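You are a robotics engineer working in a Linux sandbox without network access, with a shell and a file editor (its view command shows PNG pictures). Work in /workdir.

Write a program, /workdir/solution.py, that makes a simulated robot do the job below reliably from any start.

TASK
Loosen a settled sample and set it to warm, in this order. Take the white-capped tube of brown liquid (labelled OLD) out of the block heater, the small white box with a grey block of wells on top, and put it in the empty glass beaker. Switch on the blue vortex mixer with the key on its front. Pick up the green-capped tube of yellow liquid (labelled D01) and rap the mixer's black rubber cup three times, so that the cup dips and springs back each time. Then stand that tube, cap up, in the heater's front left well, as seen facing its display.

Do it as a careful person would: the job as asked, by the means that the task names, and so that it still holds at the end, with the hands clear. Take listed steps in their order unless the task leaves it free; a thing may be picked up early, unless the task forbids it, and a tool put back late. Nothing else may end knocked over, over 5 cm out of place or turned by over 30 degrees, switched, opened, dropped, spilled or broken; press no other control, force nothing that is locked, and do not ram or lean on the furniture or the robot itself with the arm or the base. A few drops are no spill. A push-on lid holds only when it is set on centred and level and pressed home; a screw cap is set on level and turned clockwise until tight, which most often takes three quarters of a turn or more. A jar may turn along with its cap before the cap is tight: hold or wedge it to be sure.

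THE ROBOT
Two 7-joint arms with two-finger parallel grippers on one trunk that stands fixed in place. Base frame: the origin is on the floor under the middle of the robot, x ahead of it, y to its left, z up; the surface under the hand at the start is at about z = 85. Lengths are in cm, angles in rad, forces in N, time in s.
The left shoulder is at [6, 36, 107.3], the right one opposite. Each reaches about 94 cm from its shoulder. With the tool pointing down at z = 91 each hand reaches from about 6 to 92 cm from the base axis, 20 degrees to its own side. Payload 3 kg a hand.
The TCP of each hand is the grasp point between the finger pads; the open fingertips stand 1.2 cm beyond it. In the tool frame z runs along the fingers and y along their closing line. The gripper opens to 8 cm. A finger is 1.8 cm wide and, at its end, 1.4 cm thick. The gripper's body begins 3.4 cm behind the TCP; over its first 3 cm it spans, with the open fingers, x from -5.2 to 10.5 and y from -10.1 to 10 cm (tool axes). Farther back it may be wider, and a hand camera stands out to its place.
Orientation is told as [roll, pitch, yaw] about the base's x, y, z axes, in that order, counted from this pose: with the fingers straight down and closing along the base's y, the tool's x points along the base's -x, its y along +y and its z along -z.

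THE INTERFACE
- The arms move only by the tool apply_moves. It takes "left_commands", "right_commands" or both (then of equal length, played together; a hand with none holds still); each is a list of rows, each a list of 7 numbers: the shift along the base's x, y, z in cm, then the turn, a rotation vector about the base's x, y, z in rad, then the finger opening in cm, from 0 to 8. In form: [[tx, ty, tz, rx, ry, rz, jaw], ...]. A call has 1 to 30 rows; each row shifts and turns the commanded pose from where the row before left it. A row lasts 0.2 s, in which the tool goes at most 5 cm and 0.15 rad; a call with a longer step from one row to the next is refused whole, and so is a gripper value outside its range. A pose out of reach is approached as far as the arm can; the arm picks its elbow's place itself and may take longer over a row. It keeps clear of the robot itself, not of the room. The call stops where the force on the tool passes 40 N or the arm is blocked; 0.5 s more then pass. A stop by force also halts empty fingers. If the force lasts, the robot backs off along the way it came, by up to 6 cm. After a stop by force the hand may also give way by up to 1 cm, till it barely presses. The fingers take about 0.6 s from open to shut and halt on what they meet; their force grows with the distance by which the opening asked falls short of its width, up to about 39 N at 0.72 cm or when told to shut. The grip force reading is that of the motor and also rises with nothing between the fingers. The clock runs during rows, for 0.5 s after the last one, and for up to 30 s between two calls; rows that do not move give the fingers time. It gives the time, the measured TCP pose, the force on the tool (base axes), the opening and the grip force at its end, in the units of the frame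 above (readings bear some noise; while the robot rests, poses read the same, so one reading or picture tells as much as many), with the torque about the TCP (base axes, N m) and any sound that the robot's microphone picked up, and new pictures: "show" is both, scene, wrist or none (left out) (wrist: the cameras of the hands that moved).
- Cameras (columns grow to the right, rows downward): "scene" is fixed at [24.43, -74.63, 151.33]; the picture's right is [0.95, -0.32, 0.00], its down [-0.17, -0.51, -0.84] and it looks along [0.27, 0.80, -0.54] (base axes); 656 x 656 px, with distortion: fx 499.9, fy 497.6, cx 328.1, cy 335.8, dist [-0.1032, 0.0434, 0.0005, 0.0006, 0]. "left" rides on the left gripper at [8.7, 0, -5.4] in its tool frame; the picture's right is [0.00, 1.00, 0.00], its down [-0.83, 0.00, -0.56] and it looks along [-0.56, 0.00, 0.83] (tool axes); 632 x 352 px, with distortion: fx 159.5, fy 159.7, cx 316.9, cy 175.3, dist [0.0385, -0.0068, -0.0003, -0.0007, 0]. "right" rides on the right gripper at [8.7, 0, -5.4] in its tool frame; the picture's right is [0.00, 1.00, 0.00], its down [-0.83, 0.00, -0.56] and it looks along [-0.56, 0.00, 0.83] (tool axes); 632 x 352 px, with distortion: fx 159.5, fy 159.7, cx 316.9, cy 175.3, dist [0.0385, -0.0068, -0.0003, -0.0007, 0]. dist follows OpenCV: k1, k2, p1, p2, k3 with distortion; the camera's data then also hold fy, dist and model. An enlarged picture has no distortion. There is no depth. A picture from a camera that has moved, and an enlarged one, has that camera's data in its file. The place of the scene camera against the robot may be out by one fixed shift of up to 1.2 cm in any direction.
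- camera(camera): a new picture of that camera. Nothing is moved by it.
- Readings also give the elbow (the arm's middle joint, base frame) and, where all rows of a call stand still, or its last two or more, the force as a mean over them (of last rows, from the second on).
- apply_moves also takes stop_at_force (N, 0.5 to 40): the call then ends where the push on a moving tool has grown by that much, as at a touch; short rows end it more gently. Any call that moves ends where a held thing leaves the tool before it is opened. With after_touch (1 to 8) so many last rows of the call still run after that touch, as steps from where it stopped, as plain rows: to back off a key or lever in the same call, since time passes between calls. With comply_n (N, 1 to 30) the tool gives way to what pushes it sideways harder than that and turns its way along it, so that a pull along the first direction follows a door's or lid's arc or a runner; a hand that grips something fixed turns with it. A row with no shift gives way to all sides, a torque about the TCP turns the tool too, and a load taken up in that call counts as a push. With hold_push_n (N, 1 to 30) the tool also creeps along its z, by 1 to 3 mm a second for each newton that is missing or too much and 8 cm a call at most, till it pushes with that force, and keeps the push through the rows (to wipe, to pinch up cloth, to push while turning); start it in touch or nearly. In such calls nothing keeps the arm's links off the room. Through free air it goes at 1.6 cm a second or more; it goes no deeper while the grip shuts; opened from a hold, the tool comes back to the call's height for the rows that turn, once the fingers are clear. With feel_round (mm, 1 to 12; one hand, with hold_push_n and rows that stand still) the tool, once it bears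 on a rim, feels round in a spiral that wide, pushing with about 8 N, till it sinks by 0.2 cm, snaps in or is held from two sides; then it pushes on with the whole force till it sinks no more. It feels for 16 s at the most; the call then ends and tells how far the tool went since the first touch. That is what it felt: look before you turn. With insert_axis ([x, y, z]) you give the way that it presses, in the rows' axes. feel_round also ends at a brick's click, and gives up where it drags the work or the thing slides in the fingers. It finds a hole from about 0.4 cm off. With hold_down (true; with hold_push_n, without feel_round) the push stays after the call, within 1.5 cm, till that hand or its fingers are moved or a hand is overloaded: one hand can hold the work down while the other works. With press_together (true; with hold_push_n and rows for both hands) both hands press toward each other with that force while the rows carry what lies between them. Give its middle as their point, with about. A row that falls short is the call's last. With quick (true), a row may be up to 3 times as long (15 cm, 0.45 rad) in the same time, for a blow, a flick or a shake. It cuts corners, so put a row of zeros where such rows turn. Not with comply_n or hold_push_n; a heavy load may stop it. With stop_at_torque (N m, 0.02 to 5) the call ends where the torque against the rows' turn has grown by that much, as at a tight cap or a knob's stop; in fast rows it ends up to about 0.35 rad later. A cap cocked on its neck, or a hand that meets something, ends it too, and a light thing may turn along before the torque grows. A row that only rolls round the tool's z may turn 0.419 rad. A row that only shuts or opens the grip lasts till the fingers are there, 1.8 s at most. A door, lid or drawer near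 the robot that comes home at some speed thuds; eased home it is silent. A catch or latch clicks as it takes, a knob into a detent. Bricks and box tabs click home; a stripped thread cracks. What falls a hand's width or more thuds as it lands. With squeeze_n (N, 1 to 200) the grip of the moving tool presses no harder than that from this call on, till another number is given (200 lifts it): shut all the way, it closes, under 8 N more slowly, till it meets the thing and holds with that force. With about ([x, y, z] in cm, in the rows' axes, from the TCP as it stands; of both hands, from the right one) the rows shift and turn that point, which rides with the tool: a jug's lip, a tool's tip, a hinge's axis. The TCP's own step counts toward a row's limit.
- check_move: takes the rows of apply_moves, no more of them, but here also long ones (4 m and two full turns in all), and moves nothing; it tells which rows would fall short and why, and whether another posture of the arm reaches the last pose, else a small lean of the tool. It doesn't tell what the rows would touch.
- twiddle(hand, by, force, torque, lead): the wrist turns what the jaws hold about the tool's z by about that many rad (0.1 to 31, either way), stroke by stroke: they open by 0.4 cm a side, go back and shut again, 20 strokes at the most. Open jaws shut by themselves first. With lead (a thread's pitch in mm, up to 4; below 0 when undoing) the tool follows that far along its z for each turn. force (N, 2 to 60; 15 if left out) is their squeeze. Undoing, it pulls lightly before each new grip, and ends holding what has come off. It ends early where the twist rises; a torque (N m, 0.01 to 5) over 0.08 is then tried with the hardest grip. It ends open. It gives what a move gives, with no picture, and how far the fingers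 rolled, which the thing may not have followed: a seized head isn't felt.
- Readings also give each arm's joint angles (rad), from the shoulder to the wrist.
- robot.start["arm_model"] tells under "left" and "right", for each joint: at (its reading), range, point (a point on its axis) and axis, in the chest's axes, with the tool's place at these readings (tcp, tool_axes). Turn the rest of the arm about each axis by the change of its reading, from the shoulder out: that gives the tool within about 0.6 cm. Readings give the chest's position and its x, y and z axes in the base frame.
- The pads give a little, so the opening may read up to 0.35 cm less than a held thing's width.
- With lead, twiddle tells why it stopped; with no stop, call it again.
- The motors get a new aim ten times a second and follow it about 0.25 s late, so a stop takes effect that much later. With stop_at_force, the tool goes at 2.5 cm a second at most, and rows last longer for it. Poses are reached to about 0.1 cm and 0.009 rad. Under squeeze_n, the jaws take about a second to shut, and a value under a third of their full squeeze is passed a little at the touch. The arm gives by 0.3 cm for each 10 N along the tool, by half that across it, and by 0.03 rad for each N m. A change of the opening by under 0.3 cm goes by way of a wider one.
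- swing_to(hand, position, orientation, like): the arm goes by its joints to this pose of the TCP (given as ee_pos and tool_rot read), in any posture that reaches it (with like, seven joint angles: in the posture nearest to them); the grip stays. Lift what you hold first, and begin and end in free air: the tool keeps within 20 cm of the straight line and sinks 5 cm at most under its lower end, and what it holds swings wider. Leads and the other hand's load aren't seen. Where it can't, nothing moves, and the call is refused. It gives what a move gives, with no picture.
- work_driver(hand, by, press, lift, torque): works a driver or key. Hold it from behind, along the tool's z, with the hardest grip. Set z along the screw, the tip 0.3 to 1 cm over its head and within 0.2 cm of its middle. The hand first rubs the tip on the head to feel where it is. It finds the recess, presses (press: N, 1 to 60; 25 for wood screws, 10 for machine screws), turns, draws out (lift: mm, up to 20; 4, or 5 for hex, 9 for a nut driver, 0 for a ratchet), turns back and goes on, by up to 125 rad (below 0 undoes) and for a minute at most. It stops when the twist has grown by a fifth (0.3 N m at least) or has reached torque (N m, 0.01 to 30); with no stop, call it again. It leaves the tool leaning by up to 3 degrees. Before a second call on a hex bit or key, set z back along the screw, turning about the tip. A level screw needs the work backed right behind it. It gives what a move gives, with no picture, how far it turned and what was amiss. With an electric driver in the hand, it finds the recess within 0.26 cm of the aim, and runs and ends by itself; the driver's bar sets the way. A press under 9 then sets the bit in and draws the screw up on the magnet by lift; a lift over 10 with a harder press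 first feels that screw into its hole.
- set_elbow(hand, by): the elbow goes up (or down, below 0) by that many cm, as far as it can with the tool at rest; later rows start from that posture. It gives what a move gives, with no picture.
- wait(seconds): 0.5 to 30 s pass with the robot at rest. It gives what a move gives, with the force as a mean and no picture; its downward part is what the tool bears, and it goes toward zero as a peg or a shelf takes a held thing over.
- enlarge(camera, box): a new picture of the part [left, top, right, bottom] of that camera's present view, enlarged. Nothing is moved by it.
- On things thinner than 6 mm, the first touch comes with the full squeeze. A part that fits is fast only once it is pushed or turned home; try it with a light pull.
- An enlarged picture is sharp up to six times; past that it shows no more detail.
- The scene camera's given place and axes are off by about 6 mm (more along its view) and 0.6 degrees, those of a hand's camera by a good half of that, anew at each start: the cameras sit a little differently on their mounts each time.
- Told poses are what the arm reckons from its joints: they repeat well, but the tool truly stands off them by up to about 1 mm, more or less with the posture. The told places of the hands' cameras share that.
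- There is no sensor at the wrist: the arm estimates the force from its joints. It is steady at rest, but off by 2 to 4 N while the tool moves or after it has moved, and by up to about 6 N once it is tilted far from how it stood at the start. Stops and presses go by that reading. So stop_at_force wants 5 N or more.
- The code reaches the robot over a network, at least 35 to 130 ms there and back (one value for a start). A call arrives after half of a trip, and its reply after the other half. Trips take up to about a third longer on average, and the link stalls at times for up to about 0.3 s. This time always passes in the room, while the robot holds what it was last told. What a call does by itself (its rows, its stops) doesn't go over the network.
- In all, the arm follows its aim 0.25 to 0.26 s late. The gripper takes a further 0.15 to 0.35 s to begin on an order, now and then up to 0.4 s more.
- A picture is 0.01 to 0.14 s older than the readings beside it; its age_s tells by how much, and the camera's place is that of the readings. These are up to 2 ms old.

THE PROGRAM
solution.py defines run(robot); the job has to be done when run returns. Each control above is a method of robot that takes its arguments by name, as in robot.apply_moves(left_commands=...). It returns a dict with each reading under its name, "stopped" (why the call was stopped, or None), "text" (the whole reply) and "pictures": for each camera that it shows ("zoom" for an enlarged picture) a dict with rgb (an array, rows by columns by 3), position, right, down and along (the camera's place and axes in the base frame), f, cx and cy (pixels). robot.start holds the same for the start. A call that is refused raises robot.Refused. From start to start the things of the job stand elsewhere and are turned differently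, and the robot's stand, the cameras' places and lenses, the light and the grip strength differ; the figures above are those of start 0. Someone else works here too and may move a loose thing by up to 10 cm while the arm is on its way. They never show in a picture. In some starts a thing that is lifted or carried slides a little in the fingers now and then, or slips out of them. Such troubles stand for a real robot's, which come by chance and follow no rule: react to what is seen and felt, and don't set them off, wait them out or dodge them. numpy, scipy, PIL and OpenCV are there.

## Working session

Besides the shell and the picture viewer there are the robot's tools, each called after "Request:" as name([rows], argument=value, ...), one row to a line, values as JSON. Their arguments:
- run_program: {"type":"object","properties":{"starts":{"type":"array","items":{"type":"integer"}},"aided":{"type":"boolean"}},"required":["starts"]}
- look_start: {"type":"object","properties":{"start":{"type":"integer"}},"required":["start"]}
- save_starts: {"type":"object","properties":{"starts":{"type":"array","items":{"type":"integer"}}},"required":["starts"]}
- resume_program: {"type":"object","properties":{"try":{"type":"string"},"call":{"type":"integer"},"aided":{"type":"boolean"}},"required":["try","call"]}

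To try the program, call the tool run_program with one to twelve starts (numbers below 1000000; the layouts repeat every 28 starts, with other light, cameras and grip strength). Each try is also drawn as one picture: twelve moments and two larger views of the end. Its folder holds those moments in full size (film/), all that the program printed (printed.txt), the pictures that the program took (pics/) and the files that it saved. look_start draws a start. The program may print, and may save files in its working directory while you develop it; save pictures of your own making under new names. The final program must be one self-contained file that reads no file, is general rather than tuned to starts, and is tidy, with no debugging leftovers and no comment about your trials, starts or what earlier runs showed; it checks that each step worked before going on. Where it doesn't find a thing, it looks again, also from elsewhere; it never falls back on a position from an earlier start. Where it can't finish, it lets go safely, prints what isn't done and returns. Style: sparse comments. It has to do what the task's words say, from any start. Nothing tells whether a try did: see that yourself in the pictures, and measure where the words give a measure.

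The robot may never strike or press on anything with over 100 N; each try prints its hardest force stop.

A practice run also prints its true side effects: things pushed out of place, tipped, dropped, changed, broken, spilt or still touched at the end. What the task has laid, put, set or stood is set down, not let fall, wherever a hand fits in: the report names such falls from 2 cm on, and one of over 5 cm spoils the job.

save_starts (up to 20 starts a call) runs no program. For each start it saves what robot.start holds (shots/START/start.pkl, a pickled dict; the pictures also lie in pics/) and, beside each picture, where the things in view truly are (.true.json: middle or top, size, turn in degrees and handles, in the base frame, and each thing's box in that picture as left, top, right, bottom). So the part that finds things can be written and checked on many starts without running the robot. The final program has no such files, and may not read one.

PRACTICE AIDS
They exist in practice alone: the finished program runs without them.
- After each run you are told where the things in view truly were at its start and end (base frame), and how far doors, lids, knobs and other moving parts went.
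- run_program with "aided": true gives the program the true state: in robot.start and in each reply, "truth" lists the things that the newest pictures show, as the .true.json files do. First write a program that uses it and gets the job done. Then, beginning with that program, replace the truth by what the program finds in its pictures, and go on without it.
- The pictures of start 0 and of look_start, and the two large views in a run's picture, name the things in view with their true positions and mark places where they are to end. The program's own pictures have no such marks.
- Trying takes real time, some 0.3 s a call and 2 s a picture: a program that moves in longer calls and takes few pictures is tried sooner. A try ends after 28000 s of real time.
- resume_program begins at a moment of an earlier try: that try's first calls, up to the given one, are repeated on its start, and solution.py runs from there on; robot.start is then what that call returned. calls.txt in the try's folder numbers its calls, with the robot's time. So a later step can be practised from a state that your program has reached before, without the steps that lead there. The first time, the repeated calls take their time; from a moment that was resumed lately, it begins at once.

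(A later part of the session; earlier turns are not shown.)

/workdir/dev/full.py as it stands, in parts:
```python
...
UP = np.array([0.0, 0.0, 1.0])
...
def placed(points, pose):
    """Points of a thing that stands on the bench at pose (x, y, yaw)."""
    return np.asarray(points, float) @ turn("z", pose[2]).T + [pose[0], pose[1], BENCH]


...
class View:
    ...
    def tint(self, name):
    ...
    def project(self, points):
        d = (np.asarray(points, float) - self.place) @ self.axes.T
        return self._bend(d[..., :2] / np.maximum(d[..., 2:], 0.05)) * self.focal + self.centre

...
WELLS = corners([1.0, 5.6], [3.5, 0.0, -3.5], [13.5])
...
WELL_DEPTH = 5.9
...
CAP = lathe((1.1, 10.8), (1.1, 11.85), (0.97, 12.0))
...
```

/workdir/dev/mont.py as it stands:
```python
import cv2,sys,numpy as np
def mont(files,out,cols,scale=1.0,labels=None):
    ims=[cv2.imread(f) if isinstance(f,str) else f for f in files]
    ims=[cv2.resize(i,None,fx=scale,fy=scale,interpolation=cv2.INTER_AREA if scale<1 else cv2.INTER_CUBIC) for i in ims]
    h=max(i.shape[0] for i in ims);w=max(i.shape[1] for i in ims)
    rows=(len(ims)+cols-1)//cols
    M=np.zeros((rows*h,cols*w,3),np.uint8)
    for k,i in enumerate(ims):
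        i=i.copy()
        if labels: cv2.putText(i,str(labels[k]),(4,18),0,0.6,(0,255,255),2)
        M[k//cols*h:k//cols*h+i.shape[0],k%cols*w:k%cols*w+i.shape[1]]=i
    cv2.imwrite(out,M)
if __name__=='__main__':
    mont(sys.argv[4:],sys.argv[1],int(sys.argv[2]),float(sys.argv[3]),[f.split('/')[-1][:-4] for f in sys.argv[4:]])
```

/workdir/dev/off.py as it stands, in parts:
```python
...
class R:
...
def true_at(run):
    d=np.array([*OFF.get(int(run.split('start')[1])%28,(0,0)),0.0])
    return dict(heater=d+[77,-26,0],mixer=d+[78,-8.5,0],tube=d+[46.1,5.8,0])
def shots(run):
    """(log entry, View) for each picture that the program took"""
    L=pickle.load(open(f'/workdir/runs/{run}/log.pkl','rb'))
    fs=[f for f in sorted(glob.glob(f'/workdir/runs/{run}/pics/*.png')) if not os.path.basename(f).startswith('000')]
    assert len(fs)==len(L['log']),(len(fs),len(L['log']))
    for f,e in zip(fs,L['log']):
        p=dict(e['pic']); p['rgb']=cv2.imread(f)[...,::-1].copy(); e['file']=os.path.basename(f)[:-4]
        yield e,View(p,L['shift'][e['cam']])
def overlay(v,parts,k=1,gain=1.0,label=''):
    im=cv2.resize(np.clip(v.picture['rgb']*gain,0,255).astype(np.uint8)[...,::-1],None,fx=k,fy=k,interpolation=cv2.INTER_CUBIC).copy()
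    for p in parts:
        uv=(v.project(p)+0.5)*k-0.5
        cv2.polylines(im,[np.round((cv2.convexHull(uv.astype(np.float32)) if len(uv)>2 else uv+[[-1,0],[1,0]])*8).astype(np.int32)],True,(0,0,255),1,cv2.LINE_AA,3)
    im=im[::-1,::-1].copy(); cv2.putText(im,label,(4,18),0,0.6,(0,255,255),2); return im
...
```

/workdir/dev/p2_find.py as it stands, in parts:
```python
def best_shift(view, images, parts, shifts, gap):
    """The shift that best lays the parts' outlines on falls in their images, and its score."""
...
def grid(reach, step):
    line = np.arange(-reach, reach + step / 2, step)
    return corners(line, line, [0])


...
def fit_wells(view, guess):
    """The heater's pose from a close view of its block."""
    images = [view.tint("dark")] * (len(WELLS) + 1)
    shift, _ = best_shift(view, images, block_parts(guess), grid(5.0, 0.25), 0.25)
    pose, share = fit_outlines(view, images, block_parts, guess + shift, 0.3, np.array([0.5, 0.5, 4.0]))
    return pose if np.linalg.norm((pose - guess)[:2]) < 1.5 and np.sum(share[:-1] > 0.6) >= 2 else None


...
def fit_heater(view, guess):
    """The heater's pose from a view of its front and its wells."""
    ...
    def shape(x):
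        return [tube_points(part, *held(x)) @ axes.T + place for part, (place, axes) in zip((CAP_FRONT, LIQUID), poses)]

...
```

```bash
cd /workdir; cat dev/p2_find.py
```

```text
def best_shift(view, images, parts, shifts, gap):
    """The shift that best lays the parts' outlines on falls in their images, and its score."""
    score = np.zeros(len(shifts))
    for image, part in zip(images, parts):
        weights, normal = outline_samples(view.project(part), 24)
        uv = view.project(weights @ part + shifts[:, None])
        step = normal * max(gap * view.scale(part.mean(0)), 1.0)
        score += np.clip(np.nan_to_num(pixels(image, uv - step) - pixels(image, uv + step)), -0.1, 0.4).mean(1)
    return shifts[np.argmax(score)], score.max()


def fit_standing(view, images, parts, guess, contrast):
    """The pose of a thing on the bench; its height gives a little, since the camera may be slightly askew."""
    give = np.linalg.norm(placed(np.zeros(3), guess) - view.place) / 250
    x, share = fit_outlines(view, images, lambda x: [part + x[3] * UP for part in parts(x[:3])], [*guess, 0],
                            0.5, np.array([1.0, 1.0, 5.0, give]), contrast)
    return x[:3], share


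def grid(reach, step):
    line = np.arange(-reach, reach + step / 2, step)
    return corners(line, line, [0])


# The hand, in tool axes.
CAMERA_PLACE = np.array([8.65, 0.0, -5.31])
CAMERA_AXES = np.array([[0, 1, 0], [-0.827, 0, -0.5622], [-0.5622, 0, 0.827]])
SHUT_PADS = np.vstack([corners([0.875], [-0.845, 0.845], [-0.745, 0.79]), corners([-0.875], [-0.68, 0.68], [-0.745])])

# The things, each in its own axes: x away from its front, z up from its foot.
WELLS = corners([1.0, 5.6], [3.5, 0.0, -3.5], [13.5])
FRONT_LEFT = 0
WELL_DEPTH = 5.9
HEATER_KEY = corners([-10.4, -10.0], [-6.4, -3.0], [2.6, 5.0])
HEATER_DISPLAY = corners([-10.0], [-1.1, 5.9], [2.6, 5.0])
BLOCK_TOP = corners([-1.2, 7.8], [-5.5, 5.5], [13.5])
MIXER_BODY = np.vstack([lathe((0.96, 1.2), (1.24, 1.55), (1.25, 4.85), (1.16, 5.45), n=16) + corner
                        for corner in corners([-5.84, 5.84], [-4.53, 4.53], [0])] + [lathe((4.0, 7.8), (3.6, 8.55))])
MIXER_KEY = corners([-7.25, -7.0], [-1.7, 1.7], [1.5, 3.3])
MIXER_DISPLAY = corners([-7.0], [-4.55, -2.24], [1.75, 3.1])
MIXER_LAMP = np.array([-7.05, 3.25, 2.45])
CUP = lathe((1.15, 9.45), (1.5, 9.7), (1.72, 11.47))
CUP_FLOOR, CUP_TRAVEL = 10.3, 0.3
RIM_RADIUS, RIM_HEIGHT, BEAKER_FLOOR = 3.43, 9.4, 0.3
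TUBE_LENGTH, TUBE_RADIUS, CAP_HEIGHT, RACK_FLOOR = 12.0, 0.8, 11.4, 0.3
FLOORS = BENCH + np.array([0.0, 7.0, WELLS[0, 2] - WELL_DEPTH, CUP_FLOOR, WELLS[0, 2]])
CAP = lathe((1.1, 10.8), (1.1, 11.85), (0.97, 12.0))
CAP_FRONT = np.array([1.1 * heading(a) + z * UP for z, way in ((11.0, 1), (12.15, -1)) for a in range(-84, 85, 12)[::way]])
LIQUID = lathe((0.22, 0.09), (0.71, 2.17), (0.71, 3.2))


def tool_pose(picture):
    """The tool's place and axes that belong to a hand camera's picture."""
    axes = np.array([picture["right"], picture["down"], picture["along"]]).T @ CAMERA_AXES
    return picture["position"] - axes @ CAMERA_PLACE, Rotation.from_matrix(axes).as_matrix()


def mount_shift(view):
    """How far the camera sits off its told place, from a picture of the shut pads; None if unclear."""
    place, axes = tool_pose(view.picture)
    pads, black = SHUT_PADS @ axes.T + place, view.tint("black")
    sight = unit(place - view.place)
    across = np.array([axes[:, 1], np.cross(sight, axes[:, 1]), sight])
    shift, _ = best_shift(view, [black], [pads], grid(1.4, 0.1) @ across, 0.15)
    shift, share = fit_outlines(view, [black], lambda x: [pads + x], shift, 0.25, np.ones(3))
    return -shift @ view.axes.T if share[0] > 0.7 else None


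def spots(view, tint, level, z, least, most):
    """Places at height z of the patches of a colour that are between least and most cm across."""
    found = []
    for uv in blobs(view.tint(tint) > level, 5):
        place = view.on_level(uv.mean(0), z)
        slant = unit(place - view.place) @ view.axes[2]
        across = 2 * np.sqrt(len(uv) * slant / np.pi) / view.scale(place)
        if least < across < most and 20 < place[0] < 115 and abs(place[1]) < 80:
            found.append((place, uv))
    return found


def heater_guesses(view):
    """Poses of the heater, from its orange key with the teal display to its left."""
    teal, guesses = np.maximum(view.tint("teal"), 0), []
    for key, _ in spots(view, "orange", 0.35, BENCH + 3.8, 1.3, 5.0):
        poses = [[*(key - turn("z", yaw) @ HEATER_KEY.mean(0))[:2], yaw] for yaw in range(-50, 51, 10)]
        line = np.linspace(HEATER_DISPLAY[:2].mean(0), HEATER_DISPLAY[2:].mean(0), 12)
        lit = [np.nan_to_num(view.sample(teal, placed(line, pose))).mean() for pose in poses]
        if max(lit) > 0.2:
            guesses.append(np.array(poses[np.argmax(lit)]))
    return guesses


def block_parts(pose):
    return [lathe((0.92, -0.1)) + well for well in placed(WELLS, pose)] + [placed(BLOCK_TOP, pose)]


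def heater_parts(pose):
    return block_parts(pose) + [placed(HEATER_KEY, pose), placed(HEATER_DISPLAY, pose)]


def fit_wells(view, guess):
    """The heater's pose from a close view of its block."""
    images = [view.tint("dark")] * (len(WELLS) + 1)
    shift, _ = best_shift(view, images, block_parts(guess), grid(5.0, 0.25), 0.25)
    pose, share = fit_outlines(view, images, block_parts, guess + shift, 0.3, np.array([0.5, 0.5, 4.0]))
    return pose if np.linalg.norm((pose - guess)[:2]) < 1.5 and np.sum(share[:-1] > 0.6) >= 2 else None


def capped_well(views, heater):
    """Which well a white cap stands over."""
    caps = [CAP + well - WELL_DEPTH * UP for well in placed(WELLS, heater)]
    scores = [[best_shift(view, [view.tint("white")], [cap], grid(0.6, 0.3), 0.35)[1] for cap in caps] for view in views]
    return int(np.argmax(np.sum(scores, 0)))


def fit_heater(view, guess):
    """The heater's pose from a view of its front and its wells."""
    dark = view.tint("dark")
    images = [dark] * (len(WELLS) + 1) + [view.tint("orange"), dark]
    key, trials = placed(HEATER_KEY.mean(0), guess), []
    for yaw in guess[2] + np.arange(-30, 31, 3):
        pose = np.array([*(key - turn("z", yaw) @ HEATER_KEY.mean(0))[:2], yaw])
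        shift, score = best_shift(view, images, heater_parts(pose), grid(2.4, 0.3), 0.3)
        trials.append((score, pose + shift))
    guess = max(trials, key=lambda t: t[0])[1]
    pose, share = fit_standing(view, images, heater_parts, guess, 0.1)
    return pose if np.sum(share[:len(WELLS)] > 0.6) >= 2 and share[-2:].mean() > 0.4 else None


def mixer_guesses(view):
    return [np.array([place[0] + 0.5, place[1], 0.0]) for place, _ in spots(view, "blue", 0.22, BENCH + 5, 7, 17)]


def mixer_parts(pose):
    return [placed(part, pose) for part in (MIXER_BODY, MIXER_KEY, MIXER_DISPLAY, CUP)]


def fit_mixer(view, guess, yaws=(0,), reach=1.5):
    """The mixer's pose; None unless its front shows."""
    blue = view.tint("blue")
    images = [blue, -blue, -blue, view.tint("black")]
    trials = []
    for yaw in yaws:
        shift, score = best_shift(view, images, mixer_parts(guess + [0, 0, yaw]), grid(reach, 0.3), 0.35)
        trials.append((score, guess + shift + [0, 0, yaw]))
    guess = max(trials, key=lambda t: t[0])[1]
    pose, share = fit_standing(view, images, mixer_parts, guess, 0.06)
    return pose if share[1:3].max() > 0.6 and share.mean() > 0.5 else None


def fit_cup(view, guess):
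    """The mixer's pose from a close view of its cup."""
    images = [view.tint("black")]
    shift, _ = best_shift(view, images, [placed(CUP, guess)], grid(0.9, 0.15), 0.2)
    x, share = fit_outlines(view, images, lambda x: [placed(CUP, [*x[:2], 0]) + x[2] * UP],
                            [*(guess + shift)[:2], 0], 0.3, np.array([0.5, 0.5, 0.15]), 0.08)
    return np.array([*x[:2], guess[2]]) if share[0] > 0.45 else None


def lamp_lit(view, mixer):
    glow = view.sample(view.g, placed(MIXER_LAMP + grid(0.8, 0.1)[:, ::-1], mixer))
    return np.sum(glow > np.log(200)) > 12


def cap_guesses(view):
    return [np.array([place[0], place[1], 0.0])
            for place, uv in spots(view, "green", 0.22, BENCH + RACK_FLOOR + 11.5, 1.6, 3.4)
            if np.median(pixels(view.tint("yellow"), uv)) > 0.25]


def fit_cap(view, guess, floor=RACK_FLOOR):
    """The place of the green-capped tube, standing that high over the bench."""
    images, cap = [view.tint("green")], CAP + floor * UP
    shift, _ = best_shift(view, images, [placed(cap, guess)], grid(3.0, 0.2), 0.25)
    place, share = fit_outlines(view, images, lambda x: [placed(cap, [*x, 0])], (guess + shift)[:2], 0.3,
                                np.full(2, 0.5), 0.08)
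    return np.array([*place, 0.0]) if share[0] > 0.6 else None


def tube_points(points, tip, axis):
    """Points of a tube whose tip is at tip and whose cap lies along axis."""
    front = unit(np.cross(axis, [0, 1, 0]))
    return points @ np.array([front, np.cross(axis, front), axis]) + tip


def fit_held_tube(views, tip, axis):
    """Tip and axis (tool axes) of the held green-capped tube, from views of its cap and its liquid."""
    images = [views[0].tint("green"), views[1].tint("yellow")]
    poses = [tool_pose(view.picture) for view in views]

    def held(x):
        swing = Rotation.from_euler("yx", x[:2], degrees=True).as_matrix()
        return swing @ (tip + x[2] * axis + x[3] * np.cross(axis, [0, 1, 0])) + [0, x[4], 0], swing @ axis

    def shape(x):
        return [tube_points(part, *held(x)) @ axes.T + place for part, (place, axes) in zip((CAP_FRONT, LIQUID), poses)]

    def score(x):
        return sum(best_shift(view, [image], [part], grid(0.2, 0.2), 0.2)[1]
                   for view, image, part in zip(views, images, shape(x)))

    guess = max(([swing, 0, slide, 0, 0] for swing in np.arange(-30, 31, 2.0)
                 for slide in np.arange(-0.9, 1.3, 0.3)), key=score)
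    x, share = fit_outlines(views, images, shape, guess, 0.35, np.array([4, 2, 0.4, 0.2, 0.1]), 0.08, [0])
    return held(x) if share.min() > 0.25 and share.mean() > 0.45 else None


def rim_peaks(view, low, high, step, count):
    """Likeliest middles of the beaker's rim, a thin dark ring, between two corners; with their scores."""
    pad, gap = RIM_RADIUS + 1, max(0.3, 3 * step)
    xs, ys = (np.arange(low[i] - pad, high[i] + pad, step) for i in (0, 1))
    level = corners(xs, ys, [BENCH + RIM_HEIGHT]).reshape(len(xs), len(ys), 3)
    light = cv2.GaussianBlur(view.light, (0, 0), max(0.04 * view.scale(level.mean((0, 1))), 0.1))
    plan = view.sample(light, level)

    def moved(image, way):
        return np.roll(image, tuple(-np.round(way[:2] / step).astype(int)), (0, 1))

    score = np.zeros_like(plan)
    for angle in np.arange(0, 180, 7.5):
        way = heading(angle)
        line = np.minimum(moved(plan, gap * way), moved(plan, -gap * way)) - plan
        line = np.clip(np.nan_to_num(line) / 0.15, 0, 1)
        score += (moved(line, RIM_RADIUS * way) + moved(line, -RIM_RADIUS * way)) / 48
    score = ndimage.gaussian_filter(score, 0.08 / step) - ndimage.uniform_filter(score, int(2.5 / step))
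    tops = np.argwhere((score == ndimage.maximum_filter(score, int(3 / step))) & (score > 0.1))
    tops = sorted(tops, key=lambda t: -score[tuple(t)])[:count]
    return [(np.array([xs[i], ys[j], 0.0]), score[i, j]) for i, j in tops]


def beaker_guesses(view):
    return [place for place, score in rim_peaks(view, (24, -62), (85, 45), 0.15, 2) if score > 0.17]


def fit_beaker(view, guess, reach=3.0):
    peaks = rim_peaks(view, guess - reach, guess + reach, 0.06, 1)
    return peaks[0][0] if peaks and peaks[0][1] > 0.23 else None


def bystanders(views):
    """Boxes (x, y, yaw, half sizes, top) under whatever shows the same colour from several sides."""
    axes = np.arange(24.0, 112), np.arange(-80.0, 70), np.arange(BENCH + 2, BENCH + 32)
    cells, sights, found = corners(*axes).reshape(*map(len, axes), 3), [], []
    for view in views:
        uv = view.project(cells)
        side, low = np.moveaxis((uv - view.centre) / view.focal, -1, 0)
        beside_fingers = view.inside(uv) & ((low < 0.25) | ((abs(side) > 1.1) & (low < 0.65)))
        u, v = np.moveaxis(np.where(beside_fingers[..., None], uv + 0.5, 0).astype(int), -1, 0)
        sights.append((beside_fingers, v, u))
    for tint, least in (("green", 0.2), ("blue", 0.3), ("yellow", 0.55), ("teal", 0.35)):
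        masks = [ndimage.maximum_filter(view.tint(tint), 5) > least for view in views]
        votes = sum(seen & mask[v, u] for mask, (seen, v, u) in zip(masks, sights))
        solid = (votes >= 3) & (votes >= 0.8 * sum(seen for seen, _, _ in sights))
        labels, _ = ndimage.label(solid, np.ones((3, 3, 3)))
        for part in sorted(ndimage.value_indices(labels, ignore_value=0).values(), key=lambda p: -len(p[0])):
            # Colour that a larger thing accounts for is no sign of another one.
            if sum(np.mean(seen[part] & mask[v[part], u[part]]) > 0.5 for mask, (seen, v, u) in zip(masks, sights)) < 3:
                continue
            for mask, (seen, v, u) in zip(masks, sights):
                taken = np.zeros_like(mask)
                taken[v[part], u[part]] = True
                mask &= ~ndimage.maximum_filter(taken, 9)
            # The cones of sight overlap most widely at the thing's true height.
            areas = np.bincount(part[2])
            level = np.flatnonzero(areas >= 0.85 * areas.max())[-1]
            middle, size, yaw = cv2.minAreaRect(cells[part][part[2] == level, :2].astype(np.float32))
            found.append((*middle, yaw, size[0] / 2, size[1] / 2, axes[2][level]))
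    return found


def gains(before, view, tints):
    """For each tint, how much it has grown (0 to 1) since a picture from the same place."""
    uv = before.project(view.on_level(np.moveaxis(np.indices(view.size), 0, -1).swapaxes(0, 1), BENCH + 4))
    maps = []
    for tint in tints:
        old, new = pixels(before.tint(tint), uv), view.tint(tint)
        old = np.nan_to_num(old + np.nanmedian(new - old), nan=9)
        maps.append(np.clip((new - ndimage.maximum_filter(old, 3) - 0.04) / 0.12, 0, 1))
    return maps


def rested(tops, axes):
    """The nearest cap middles and axes with which tubes stand, lean or lie on one of the floors."""
    up = axes[:, 2:]
    axes = unit(np.where(up > 0.975, UP, np.where(up < 0.2, axes * [1, 1, 0] + 0.03 * UP, axes)))
    rise = CAP_HEIGHT * axes[:, 2] + TUBE_RADIUS * np.hypot(axes[:, 0], axes[:, 1])
    floor = FLOORS[np.argmin(abs((tops[:, 2] - rise)[:, None] - FLOORS), 1)]
    return np.c_[tops[:, :2], floor + rise], axes


def stray_tube(earlier, views, cap, liquid):
    """Tip and axis of a tube that shows in the views and not in the earlier ones; or None."""
    sights = []
    for before, view in zip(earlier, views):
        lid, fill, lighter, darker = gains(before, view, (cap, liquid, "white", "dark"))
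        body = np.maximum(fill, np.maximum(lighter, darker))
        sights.append((view, ndimage.gaussian_filter(lid, 2.5), *ndimage.gaussian_filter([fill, body], (0, 1.5, 1.5))))

    def votes(layer, points):
        seen = np.sort([np.nan_to_num(sight[0].sample(sight[layer], points)) for sight in sights], axis=0)
        return seen[-3:].mean(0) / 2 + seen[-2] / 2

    def best(tops, axes):
        def along(layer, *depths):
            return np.mean([votes(layer, tops - depth * axes) for depth in depths], 0)

        tops, axes = rested(tops, axes)
        whole = along(1, 0) + along(2, 7.5, 9, 10) + along(3, 1.5, 3, 4.5, 6, 7.5, 9) - along(3, -2, 13) / 2
        scores = np.minimum(whole, 6 * along(1, 0))
        return tops[scores.argmax()], axes[scores.argmax()], scores.max()

    cells = np.stack(np.meshgrid(np.arange(24, 104, 0.7), np.arange(-66, 50, 0.7), BENCH + np.arange(1, 27, 0.7)), -1)
    likely = votes(1, cells) + votes(3, cells) / 2
    peaks = likely == ndimage.maximum_filter(likely, 3)
    tops = cells[peaks][np.argsort(-likely[peaks])[:60]]
    axes = np.array([turn("z", yaw) @ turn("y", lean) @ UP for lean in range(0, 91, 5)
                     for yaw in np.linspace(0, 360, int(72 * np.sin(np.radians(lean))) + 1, endpoint=False)])
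    top, axis, score = best(np.repeat(tops, len(axes), 0), np.tile(axes, (len(tops), 1)))
    nudges = corners(*[[-1, 0, 1]] * 3)
    for step in (0.6, 0.6, 0.3, 0.3, 0.15, 0.15, 0.07):
        tops = np.repeat(top + step * nudges, len(nudges), 0)
        top, axis, score = best(tops, unit(tops - np.tile(top - 9 * axis + step * nudges, (len(nudges), 1))))
    return (top - CAP_HEIGHT * axis, axis) if score > 1.2 else None
```

```bash
cd /workdir/dev; cat > a1.py <<'E'
from fk import *
st=R(0).start
for n in ('left','right'):
    m=st['arm_model'][n]
    print(n, m['at'], m['range'])
    for p,a in zip(m['point'],m['axis']): print('  ',p,a)
    print(m['tcp'],m['tool_axes'])
E
python3 a1.py; ls ../runs | tail -30; grep -n "fit_heater\|capped_well\|fit_wells" ../runs/019_start2008/log.txt | head -20
```

```text
left [0.2515, -0.26651, 0.15813, 2.12913, 0.04311, 1.27671, 0.39287] [[-2.86234, 2.86234], [-1.72788, 1.72788], [-2.86234, 2.86234], [0.10472, 3.03687], [-2.86234, 2.86234], [-0.57596, 3.12414], [-3.64774, 2.07694]]
   [6.0, 36.0, 0.0] [0.0, 0.0, -1.0]
   [6.0, 36.0, 0.0] [0.2489, 0.9685, 0.0]
   [-2.06, 38.07, 30.48] [0.255, -0.0655, -0.9647]
   [5.23, 34.86, 32.63] [0.393, 0.9186, 0.0415]
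   [41.27, 19.59, 29.36] [-0.8844, 0.3652, 0.2905]
   [41.27, 19.59, 29.36] [0.3818, 0.9243, 0.0003]
   [49.4, 16.23, 18.66] [0.0005, -0.0005, 1.0]
[49.39, 16.24, 8.66] [[-1.0, -0.0011, 0.0005], [-0.0011, 1.0, 0.0005], [-0.0005, 0.0005, -1.0]]
right [0.06824, -0.5147, 0.07941, 2.30349, 0.03997, 1.35176, 0.12898] [[-2.86234, 2.86234], [-1.72788, 1.72788], [-2.86234, 2.86234], [0.10472, 3.03687], [-2.86234, 2.86234], [-0.57596, 3.12414], [-3.64774, 2.07694]]
   [6.0, -36.0, 0.0] [0.0, 0.0, 1.0]
   [6.0, -36.0, 0.0] [-0.0683, 0.9977, 0.0]
   [-9.52, -37.06, 27.51] [-0.4911, -0.0336, 0.8704]
   [-2.42, -35.92, 31.55] [-0.137, 0.9898, -0.0391]
   [36.48, -30.55, 31.25] [0.968, 0.1254, -0.2174]
   [36.48, -30.55, 31.25] [-0.1285, 0.9917, -0.0002]
   [45.21, -29.42, 20.55] [0.0, -0.0002, -1.0]
[45.21, -29.42, 10.55] [[-1.0, 0.0001, 0.0], [0.0001, 1.0, -0.0002], [0.0, -0.0002, -1.0]]
016_start1017
016_start1018
016_start1019
016_start1020
016_start1021
016_start1022
017_start1011
017_start1012
017_start1013
017_start1014
017_start1016
017_start1018
017_start1019
017_start1021
017_start1022
018_start1021
019_start2001
019_start2002
019_start2003
019_start2004
019_start2005
019_start2006
019_start2007
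019_start2008
019_start2009
019_start2010
019_start2011
019_start2012
020_start2003
021_start2009
32:    capped_well -> 3
37:    fit_wells -> None
48:    fit_wells -> [76.77, -6.06, -0.38]
74:    capped_well -> 0
80:    fit_wells -> [76.86, -6.08, 0.4]
144:    fit_wells -> [76.82, -6.0, 0.16]
```

View /workdir/start0/pics/000_scene.png

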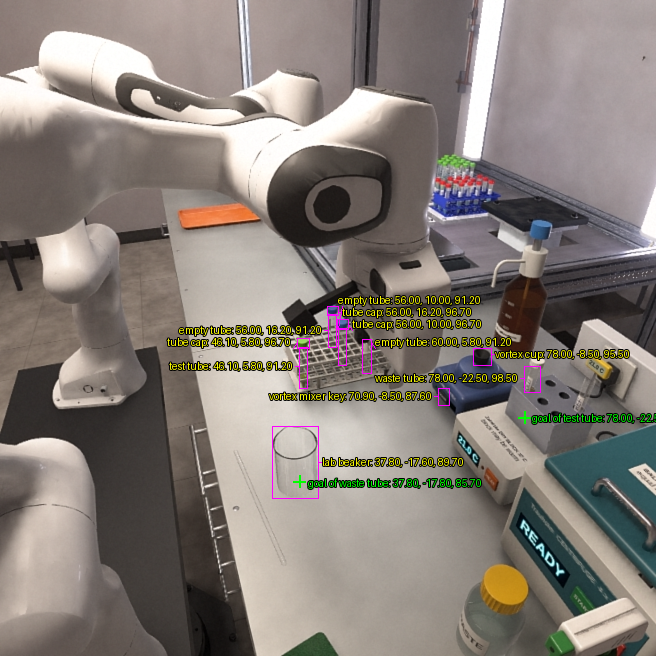

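```bash
cd /workdir; sed -n 1,82p runs/019_start2008/log.txt | cut -c1-200
```

```text
1 1.8 l ['go', 'calibrate'] 6 [37.98, 31.91, 122.88] F [-0.2, -0.3, 1.7] o 8.0 0.1   []
2 3.4 l ['go', 'calibrate'] 5 [35.97, 20.1, 123.02] F [-0.8, -2.2, 0.5] o 0.0 19.2   []
3 4.2 l ['grip', 'calibrate', 'survey'] 1 [35.97, 20.11, 123.02] F [0.9, -1.5, -0.7] o 0.0 18.1   []
4 enlarge ['zoom', 'calibrate', 'survey']
    fit_outlines -> [-0.05, -0.44, -0.51] [0.83]
    mount_shift -> [0.44, 0.04, -0.51]
5 6.7 l ['go', 'survey'] 9 [35.98, 19.99, 122.97] F [0.5, 1.4, 0.3] o 8.0 0.1   []
6 camera ['look', 'survey', 'attempt']
7 9.8 l ['go', 'park'] 12 [32.1, 39.91, 122.94] F [0.3, -0.2, -0.8] o 8.0 0.0   []
8 12.0 r ['go', 'calibrate'] 4 [38.22, -14.43, 122.96] F [-2.2, -1.1, 2.5] o 8.0 0.1   []
9 13.6 r ['go', 'calibrate'] 5 [39.9, -30.01, 123.11] F [-1.7, -1.6, -0.7] o 0.0 19.0   []
10 15.1 r ['grip', 'calibrate', 'survey'] 1 [39.93, -30.07, 123.0] F [-1.0, -1.4, -1.1] o 0.0 19.3   []
11 enlarge ['zoom', 'calibrate', 'survey']
    fit_outlines -> [-0.31, -0.09, -0.2] [0.88]
    mount_shift -> [0.09, 0.31, -0.21]
12 17.4 r ['go', 'look_round'] 8 [40.11, -29.96, 123.08] F [-3.5, -2.2, -0.2] o 7.96 0.1   []
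13 camera ['look', 'look_round', 'survey']
14 enlarge ['zoom', 'spot', 'look_round']
    fit_outlines -> [78.17, -34.2, 1.36, -0.75] [0.42, 0.48, 0.02, 0.6, 0.6, 0.15, 0.29, 0.6, 0.25]
15 enlarge ['zoom', 'spot', 'look_round']
    fit_outlines -> [78.21, 11.71, -1.28, -0.15] [0.4, 0.9, 0.79, 0.81]
    fit_mixer -> [78.21, 11.71, -1.28]
16 enlarge ['zoom', 'spot', 'look_round']
17 enlarge ['zoom', 'spot', 'look_round']
    fit_outlines -> [46.16, 26.52] [0.92]
18 21.5 r ['go', 'look_round'] 7 [65.98, -36.12, 123.08] F [-1.8, -0.5, -0.7] o 7.96 0.0   []
19 camera ['look', 'look_round', 'survey']
20 24.7 r ['go', 'look_round'] 9 [66.17, -5.0, 122.87] F [-2.9, -3.0, 0.7] o 7.96 0.1   []
21 camera ['look', 'look_round', 'survey']
22 27.6 r ['go', 'look_round'] 7 [42.14, -4.91, 122.97] F [-4.0, 0.2, 0.5] o 7.96 0.0   []
23 camera ['look', 'look_round', 'survey']
    capped_well -> 3
    plan carry OLD 2.26 right [-0.5, 0.0, -0.87]
24 33.5 r ['go', 'travel'] 17 [80.67, -30.73, 110.16] F [-2.1, -2.0, 1.4] o 3.96 0.1   []
25 enlarge ['zoom', 'see_wells', 'take_old']
    fit_outlines -> [77.44, -33.78, 2.55] [0.19, 0.15, 0.21, 0.04, 0.06, 0.23, 0.02]
    fit_wells -> None
26 camera ['look', 'find', 'see_wells']
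27 37.5 r ['go', 'travel'] 15 [42.03, -15.03, 122.96] F [-2.5, -1.6, 1.1] o 3.96 0.0   []
28 camera ['look', 'find', 'see_wells']
29 enlarge ['zoom', 'spot', 'find']
    fit_outlines -> [76.44, -36.55, 1.97, 0.49] [0.0, 0.0, 0.15, 0.58, 0.73, 0.58, 0.31, 0.31, 0.35]
30 enlarge ['zoom', 'spot', 'find']
    fit_outlines -> [76.58, -6.16, -0.37, 0.08] [0.42, 0.98, 0.85, 0.85, 0.92, 0.33, 0.42, 0.65, 0.88]
31 41.6 r ['go', 'travel'] 14 [79.33, -2.81, 110.02] F [-4.3, 0.5, 1.0] o 3.96 0.1   []
32 enlarge ['zoom', 'see_wells', 'take_old']
    fit_outlines -> [76.77, -6.06, -0.38] [0.17, 1.0, 0.62, 0.4, 1.0, 0.27, 0.5]
    fit_wells -> [76.77, -6.06, -0.38]
33 42.8 r ['go', 'grasp'] 2 [80.24, -2.81, 106.07] F [-4.6, -0.1, 0.3] o 3.96 0.0   []
34 45.4 r ['ease', 'grasp'] 10 [82.42, -2.6, 102.32] F [-3.3, -0.8, 6.0] o 3.96 0.1   []
35 46.6 r ['grip', 'grasp', 'take_old'] 1 [82.43, -2.62, 102.31] F [-2.9, -0.8, 6.1] o 0.0 18.9   []
36 48.2 r ['grip', 'release', 'grasp'] 1 [82.42, -2.65, 102.33] F [-2.7, -0.7, 1.2] o 4.0 0.0   []
37 49.6 r ['go', 'release'] 4 [79.99, -2.77, 106.2] F [-2.3, -2.5, -0.4] o 4.0 0.0   []
38 50.4 r ['go', 'release'] 1 [79.97, -2.92, 106.81] F [-1.9, -2.1, -0.2] o 4.0 0.0   []
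39 51.2 r ['rise', 'look_round'] 1 [79.99, -2.97, 108.8] F [-3.9, -1.0, -0.9] o 4.0 0.1   []
40 53.2 r ['go', 'travel'] 7 [61.97, -2.9, 114.89] F [-2.5, -2.7, -0.4] o 4.0 0.1   []
41 55.7 r ['go', 'look_round'] 9 [39.95, -30.01, 123.06] F [-3.0, -1.3, 1.9] o 8.0 0.1   []
42 camera ['look', 'look_round', 'search']
43 enlarge ['zoom', 'spot', 'look_round']
    fit_outlines -> [78.64, -33.64, -0.29, -0.21] [0.0, 0.0, 0.1, 0.4, 0.4, 0.62, 0.48, 0.12, 0.46]
44 enlarge ['zoom', 'spot', 'look_round']
    fit_outlines -> [76.68, -6.11, -0.71, 0.06] [0.48, 1.0, 0.92, 1.0, 0.98, 0.56, 0.35, 0.73, 1.0]
45 enlarge ['zoom', 'spot', 'look_round']
    fit_outlines -> [78.24, 11.72, -1.4, -0.17] [0.42, 0.92, 0.9, 0.81]
    fit_mixer -> [78.24, 11.72, -1.4]
46 enlarge ['zoom', 'spot', 'look_round']
47 59.6 r ['go', 'look_round'] 7 [65.94, -36.1, 123.06] F [-3.5, -1.5, -0.4] o 8.0 0.1   []
48 camera ['look', 'look_round', 'search']
49 62.9 r ['go', 'look_round'] 9 [66.21, -5.06, 123.04] F [-3.6, -0.7, 1.5] o 8.0 0.1   []
50 camera ['look', 'look_round', 'search']
51 65.0 r ['go', 'look_round'] 7 [42.0, -5.05, 122.91] F [0.1, -2.5, 0.9] o 8.0 0.1   []
52 camera ['look', 'look_round', 'search']
    stray_tube -> None
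    capped_well -> 0
    plan carry OLD 0.06 left [-0.5, 0.0, -0.87]
53 69.7 r ['go', 'park'] 13 [32.04, -40.04, 122.97] F [-1.5, -0.2, 1.1] o 8.0 0.1   []
54 74.5 l ['go', 'travel'] 21 [75.21, -1.26, 109.86] F [-0.2, 2.2, -0.7] o 3.99 0.1   []
55 enlarge ['zoom', 'see_wells', 'take_old']
    fit_outlines -> [76.86, -6.08, 0.4] [0.15, 1.0, 0.48, 0.9, 0.85, 0.21, 0.56]
    fit_wells -> [76.86, -6.08, 0.4]
56 75.7 l ['go', 'grasp'] 2 [75.9, -1.56, 106.03] F [-1.2, 2.9, -0.5] o 3.99 0.1   []
57 78.1 l ['ease', 'grasp'] 9 [77.7, -2.58, 102.01] F [0.6, 1.1, 0.9] o 3.99 0.0   []
```

```bash
cd /workdir/dev; cat > h1.py <<'E'
import glob,re,numpy as np
from off import true_at
T=[];F=[]
for f in sorted(glob.glob('../runs/*/log.txt')):
    run=f.split('/')[2]; h=true_at(run)['heater']
    for l in open(f):
        m=re.match(r'\s+fit_outlines -> (\[.*?\]) (\[.*?\])',l)
        if not m: continue
        x,s=eval(m[1]),eval(m[2])
        if len(s)==9:
            e=np.hypot(x[0]-h[0],x[1]-h[1]); (T if e<2 else F).append((run,round(e,1),x,s))
print(len(T),len(F))
key=lambda t:np.mean(t[3])
for t in sorted(T,key=key)[:12]: print('T',round(key(t),2),t)
for t in sorted(F,key=key)[::-1][:12]: print('F',round(key(t),2),t)
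E
python3 h1.py; python3 - <<'E'
import cv2,glob,numpy as np
fs=sorted(glob.glob('/workdir/runs/019_start2008/pics/*.png'))
print([f.split('/')[-1] for f in fs[:14]])
E
```

```text
123 128
T 0.29 ('014_start24', np.float64(0.1), [91.99, -10.89, -0.25, 0.33], [0.6, 0.19, 0.0, 0.0, 0.0, 0.15, 0.08, 0.62, 0.98])
T 0.41 ('012_start7', np.float64(0.7), [77.69, -26.04, 0.1], [0.35, 0.71, 0.69, 0.35, 0.65, 0.21, 0.19, 0.48, 0.08])
T 0.43 ('012_start7', np.float64(0.7), [77.65, -25.99, 0.07], [0.29, 0.67, 0.69, 0.52, 0.65, 0.29, 0.21, 0.48, 0.04])
T 0.53 ('012_start7', np.float64(1.2), [77.85, -26.82, -0.1], [0.15, 1.0, 1.0, 0.96, 0.35, 0.23, 0.71, 0.19, 0.19])
T 0.53 ('012_start7', np.float64(0.4), [77.38, -26.12, -0.26], [0.31, 1.0, 0.75, 0.94, 1.0, 0.12, 0.08, 0.46, 0.12])
T 0.55 ('012_start7', np.float64(1.3), [78.24, -26.4, -0.12], [0.1, 1.0, 1.0, 0.62, 1.0, 0.25, 0.65, 0.17, 0.19])
T 0.56 ('012_start7', np.float64(0.9), [77.75, -26.56, -0.44], [0.12, 1.0, 1.0, 0.83, 0.94, 0.15, 0.6, 0.23, 0.17])
T 0.57 ('012_start7', np.float64(1.0), [77.91, -26.4, -0.4], [0.19, 1.0, 1.0, 0.58, 1.0, 0.21, 0.75, 0.19, 0.17])
T 0.59 ('012_start7', np.float64(1.0), [77.76, -26.57, -0.43], [0.12, 1.0, 1.0, 0.83, 0.92, 0.21, 0.65, 0.4, 0.17])
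T 0.59 ('012_start21', np.float64(0.4), [81.66, -20.71, -0.29], [0.31, 1.0, 1.0, 0.19, 0.83, 0.42, 0.12, 0.48, 1.0])
T 0.61 ('012_start5', np.float64(0.6), [77.57, -25.71, -0.14], [0.4, 1.0, 1.0, 0.52, 1.0, 0.44, 0.25, 0.73, 0.19])
T 0.62 ('012_start7', np.float64(0.7), [77.39, -26.6, -0.2], [0.15, 1.0, 1.0, 1.0, 0.96, 0.21, 0.6, 0.46, 0.17])
F 0.48 ('019_start2002', np.float64(31.4), [78.2, -57.41, 2.53, -0.12], [0.69, 0.77, 0.69, 0.04, 0.56, 0.48, 0.35, 0.5, 0.25])
F 0.48 ('017_start1019', np.float64(28.8), [78.2, -44.79, 2.36, -0.63], [0.52, 0.67, 0.52, 0.4, 0.54, 0.54, 0.38, 0.42, 0.31])
F 0.46 ('017_start1019', np.float64(29.1), [78.24, -45.06, 3.27, -0.71], [0.46, 0.65, 0.38, 0.56, 0.54, 0.52, 0.38, 0.42, 0.27])
F 0.46 ('017_start1011', np.float64(31.6), [77.94, -57.61, 2.12, -0.2], [0.69, 0.77, 0.54, 0.06, 0.58, 0.42, 0.35, 0.46, 0.23])
F 0.45 ('019_start2001', np.float64(29.7), [77.92, -45.7, 2.43, -0.1], [0.54, 0.62, 0.38, 0.58, 0.5, 0.54, 0.35, 0.27, 0.31])
F 0.42 ('014_start202', np.float64(31.7), [78.13, -57.63, 2.39, -0.26], [0.73, 0.79, 0.5, 0.04, 0.44, 0.25, 0.35, 0.48, 0.23])
F 0.42 ('013_start34', np.float64(31.0), [77.89, -57.02, 0.97, -0.09], [0.46, 0.67, 0.6, 0.08, 0.58, 0.5, 0.33, 0.19, 0.38])
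F 0.41 ('017_start1019', np.float64(29.0), [77.99, -45.01, 4.77, -0.49], [0.5, 0.58, 0.4, 0.56, 0.56, 0.35, 0.29, 0.35, 0.12])
F 0.41 ('016_start1013', np.float64(31.8), [78.06, -57.76, 2.16, -0.45], [0.69, 0.75, 0.6, 0.12, 0.4, 0.1, 0.35, 0.46, 0.23])
F 0.41 ('017_start1011', np.float64(31.5), [77.99, -57.49, 3.3, -0.2], [0.46, 0.6, 0.6, 0.06, 0.54, 0.31, 0.33, 0.48, 0.31])
F 0.41 ('017_start1014', np.float64(31.6), [78.19, -57.55, 2.85, -0.09], [0.6, 0.56, 0.42, 0.04, 0.56, 0.46, 0.35, 0.46, 0.23])
F 0.41 ('013_start31', np.float64(31.5), [78.38, -57.45, 2.57, -0.51], [0.52, 0.67, 0.58, 0.04, 0.56, 0.31, 0.31, 0.44, 0.23])
['000_left.png', '000_right.png', '000_scene.png', '004_zoom.png', '007_left.png', '013_zoom.png', '016_right.png', '017_zoom.png', '018_zoom.png', '019_zoom.png', '020_zoom.png', '022_right.png', '025_right.png', '027_right.png']
```

```bash
cd /workdir/dev; cat > h2.py <<'E'
import glob,re,numpy as np
from off import true_at
T=[];F=[]
for f in sorted(glob.glob('../runs/*/log.txt')):
    run=f.split('/')[2]; h=true_at(run)['heater']
    if int(run[:3])<13: continue
    for l in open(f):
        m=re.match(r'\s+fit_outlines -> (\[.*?\]) (\[.*?\])',l)
        if not m: continue
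        x,s=eval(m[1]),eval(m[2])
        if len(s)==9:
            e=np.hypot(x[0]-h[0],x[1]-h[1]); (T if e<2 else F).append((run,float(round(e,1)),x,s))
print(len(T),len(F))
for name,key in dict(mean=lambda t:np.mean(t[3]),front=lambda t:np.mean(t[3][-2:]),w2=lambda t:np.sort(t[3][:6])[-2],w3=lambda t:np.sort(t[3][:6])[-3]).items():
    print(name,'T',np.sort([key(t) for t in T])[:8].round(2),'F',np.sort([key(t) for t in F])[::-1][:8].round(2))
E
python3 h2.py; python3 - <<'E'
import cv2,numpy as np
a=cv2.imread('/workdir/runs/019_start2008/pics/017_zoom.png')[::-1,::-1]; b=cv2.imread('/workdir/runs/019_start2008/pics/016_right.png')[::-1,::-1]
h=500; cv2.imwrite('/workdir/dev/m.png',np.hstack([cv2.resize(i,(int(i.shape[1]*h/i.shape[0]),h)) for i in (a,b)]))
E
```

```text
81 83
mean T [0.29 0.66 0.66 0.67 0.67 0.68 0.68 0.68] F [0.48 0.48 0.46 0.46 0.45 0.42 0.42 0.41]
front T [0.68 0.74 0.75 0.75 0.76 0.76 0.76 0.77] F [0.46 0.45 0.42 0.42 0.42 0.41 0.4  0.4 ]
w2 T [0.19 0.88 0.92 0.98 1.   1.   1.   1.  ] F [0.73 0.73 0.73 0.71 0.71 0.69 0.69 0.69]
w3 T [0.15 0.85 0.85 0.9  0.94 0.94 0.96 0.96] F [0.69 0.6  0.58 0.58 0.58 0.58 0.56 0.56]
```

View /workdir/dev/m.png

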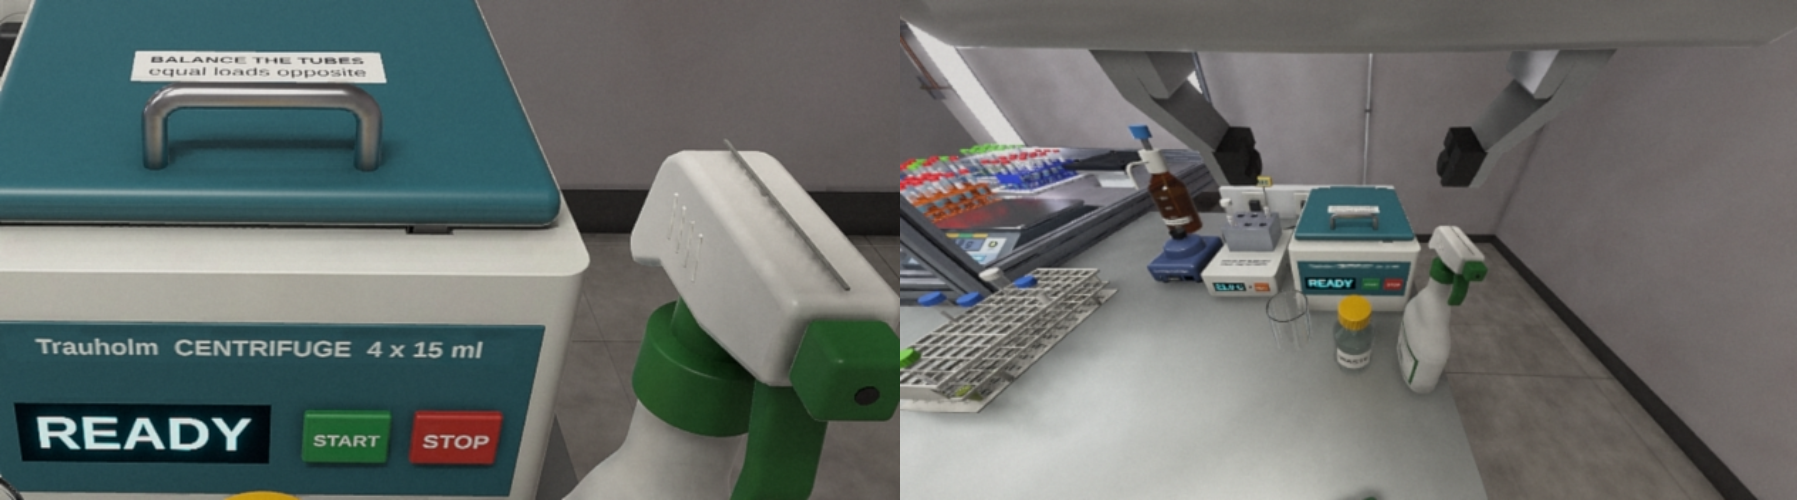

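```bash
cd /workdir/dev; cat > h3.py <<'E'
from off import *
import sys
ims=[]
for d in sorted(glob.glob('../runs/019_*'))+sorted(glob.glob('../runs/016_*')):
    run=d.split('/')[2]; S=list(shots(run))
    wide=[v for e,v in S if e['who'][:3]==['look','look_round','survey']]
    close=[v for e,v in S if 'take_old' in e['who'] and 'see_wells' in e['who'] and e['who'][1]=='see_wells'][-1]
    h=fit_wells(close,true_at(run)['heater'])
    if h is None: print(run,'none'); continue
    caps=[CAP+w-WELL_DEPTH*UP for w in placed(WELLS,h)]
    sc=lambda v:np.array([best_shift(v,[v.tint("white")],[c],grid(0.6,0.3),0.35)[1] for c in caps])
    print(run,sum(sc(v) for v in wide),sc(close))
    ims.append(overlay(close,caps))
cv2.imwrite('m.png',np.hstack([cv2.resize(i,(400,400)) for i in ims[:4]]))
E
python3 h3.py
```

```text
019_start2001 [0.93 0.28 0.17 0.1  0.38 0.23] [0.07 0.22 0.01 0.   0.   0.08]
019_start2002 [1.35 0.29 0.15 0.08 0.19 0.17] [0.08 0.2  0.16 0.   0.01 0.08]
019_start2003 [1.32 0.28 0.12 0.11 0.11 0.12] [0.07 0.19 0.16 0.   0.   0.07]
019_start2004 [1.3  0.29 0.16 0.13 0.19 0.14] [0.06 0.2  0.15 0.   0.   0.07]
019_start2005 [1.29 0.27 0.13 0.08 0.11 0.16] [0.09 0.19 0.18 0.   0.   0.02]
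019_start2006 [1.35 0.24 0.22 0.08 0.01 0.24] [0.11 0.18 0.16 0.   0.   0.03]
019_start2007 [0.95 0.26 0.14 0.19 0.12 0.22] [0.08 0.2  0.16 0.   0.   0.06]
019_start2008 [1.12 0.22 0.21 0.12 0.18 0.36] [0.07 0.14 0.03 0.06 0.07 0.  ]
019_start2009 [1.01 0.2  0.22 0.2  0.05 0.15] [0.07 0.18 0.09 0.   0.   0.07]
019_start2010 [1.4  0.3  0.17 0.05 0.21 0.19] [0.06 0.19 0.16 0.   0.01 0.08]
019_start2011 [ 1.25  0.15  0.21  0.05 -0.01  0.25] [0.07 0.19 0.14 0.   0.01 0.07]
019_start2012 [0.8  0.19 0.09 0.32 0.5  0.54] [0.04 0.09 0.12 0.   0.   0.02]
016_start1011 0 [0.08 0.19 0.15 0.   0.02 0.09]
016_start1012 0 [0.08 0.19 0.15 0.   0.02 0.09]
016_start1013 0 [0.04 0.18 0.16 0.   0.02 0.08]
016_start1014 0 [0.07 0.19 0.08 0.   0.01 0.08]
016_start1015 0 [0.05 0.17 0.1  0.   0.01 0.07]
016_start1016 0 [0.09 0.2  0.17 0.   0.03 0.05]
016_start1017 0 [0.07 0.19 0.12 0.   0.02 0.08]
016_start1018 0 [0.07 0.18 0.04 0.   0.01 0.08]
016_start1019 0 [0.08 0.17 0.03 0.   0.01 0.09]
016_start1020 0 [0.1  0.17 0.15 0.   0.02 0.09]
016_start1021 0 [0.1  0.16 0.05 0.   0.01 0.08]
016_start1022 0 [0.11 0.18 0.15 0.   0.01 0.08]
```

View /workdir/dev/m.png

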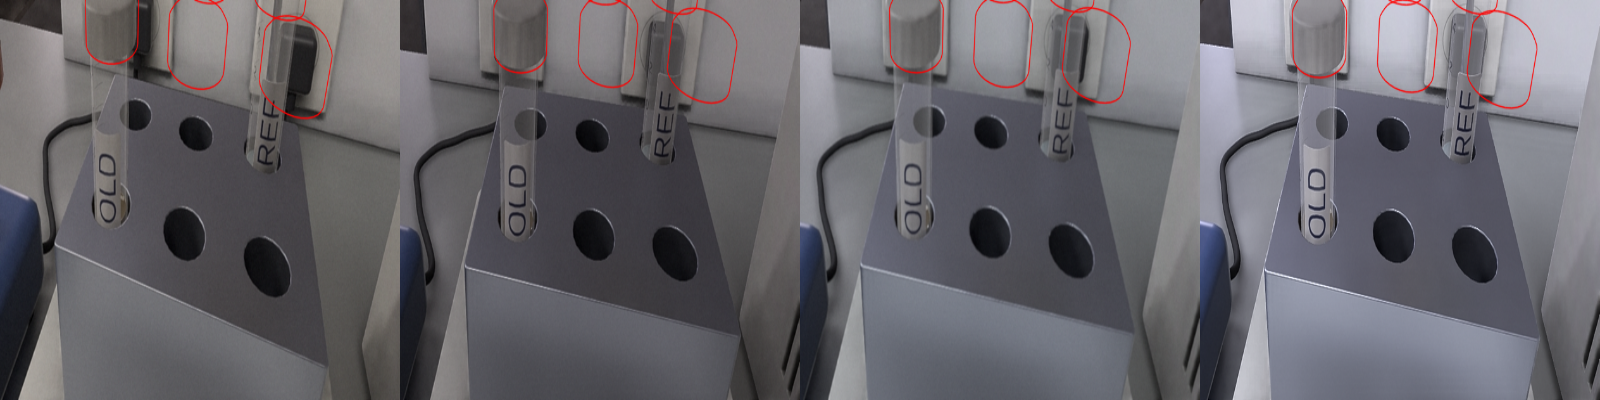

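```bash
cd /workdir/dev; cat > h4.py <<'E'
from off import *
import sys
ims=[]
for run in sys.argv[1:]:
    S=list(shots(run))
    wide=[v for e,v in S if e['who'][:3]==['look','look_round','survey']]
    z=[v for e,v in S if e['who'][:3]==['zoom','spot','look_round']]
    h=true_at(run)['heater']
    z=[v for v in z if fit_heater(v,h) is not None][0]; h=fit_heater(z,h); print(run,h)
    caps=[CAP+w-WELL_DEPTH*UP for w in placed(WELLS,h)]
    for v in wide+[z]:
        print(np.array([best_shift(v,[v.tint("white")],[c],grid(0.6,0.3),0.35)[1] for c in caps]))
        uv=v.project(np.vstack(caps)); lo=uv.min(0)-8; hi=uv.max(0)+20; k=6 if v is not z else 2
        im=overlay(v,caps,k)[::-1,::-1]; lo=np.maximum(lo*k,0).astype(int); hi=(hi*k).astype(int)
        c=im[lo[1]:hi[1],lo[0]:hi[0]][::-1,::-1]
        ims.append(cv2.resize(c,(320,320)) if c.size else np.zeros((320,320,3),np.uint8))
cv2.imwrite('m.png',np.vstack([np.hstack(ims[i:i+5]) for i in range(0,len(ims),5)]))
E
python3 h4.py 019_start2012 019_start2001 019_start2002
```

```text
019_start2012 [ 91.81 -11.36  -0.37]
[0.16 0.06 0.01 0.19 0.19 0.16]
[ 0.14  0.03  0.04 -0.03  0.07  0.09]
[0.39 0.15 0.02 0.03 0.08 0.13]
[ 0.11 -0.01  0.05  0.12  0.15  0.14]
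[0.16 0.15 0.08 0.   0.   0.  ]
019_start2001 [ 76.77 -16.38   0.79]
[ 0.18  0.02  0.03  0.03  0.09 -0.01]
[0.23 0.1  0.01 0.07 0.28 0.08]
[0.37 0.1  0.1  0.03 0.02 0.11]
[ 0.15  0.08  0.05 -0.01  0.02  0.06]
[0.12 0.06 0.08 0.   0.   0.  ]
019_start2002 [ 76.73 -26.03   0.3 ]
[ 0.28  0.02  0.02  0.05  0.   -0.03]
[0.37 0.1  0.07 0.03 0.08 0.14]
[0.39 0.11 0.04 0.03 0.02 0.07]
[0.3  0.09 0.02 0.   0.08 0.01]
[0.23 0.07 0.06 0.05 0.   0.01]
```

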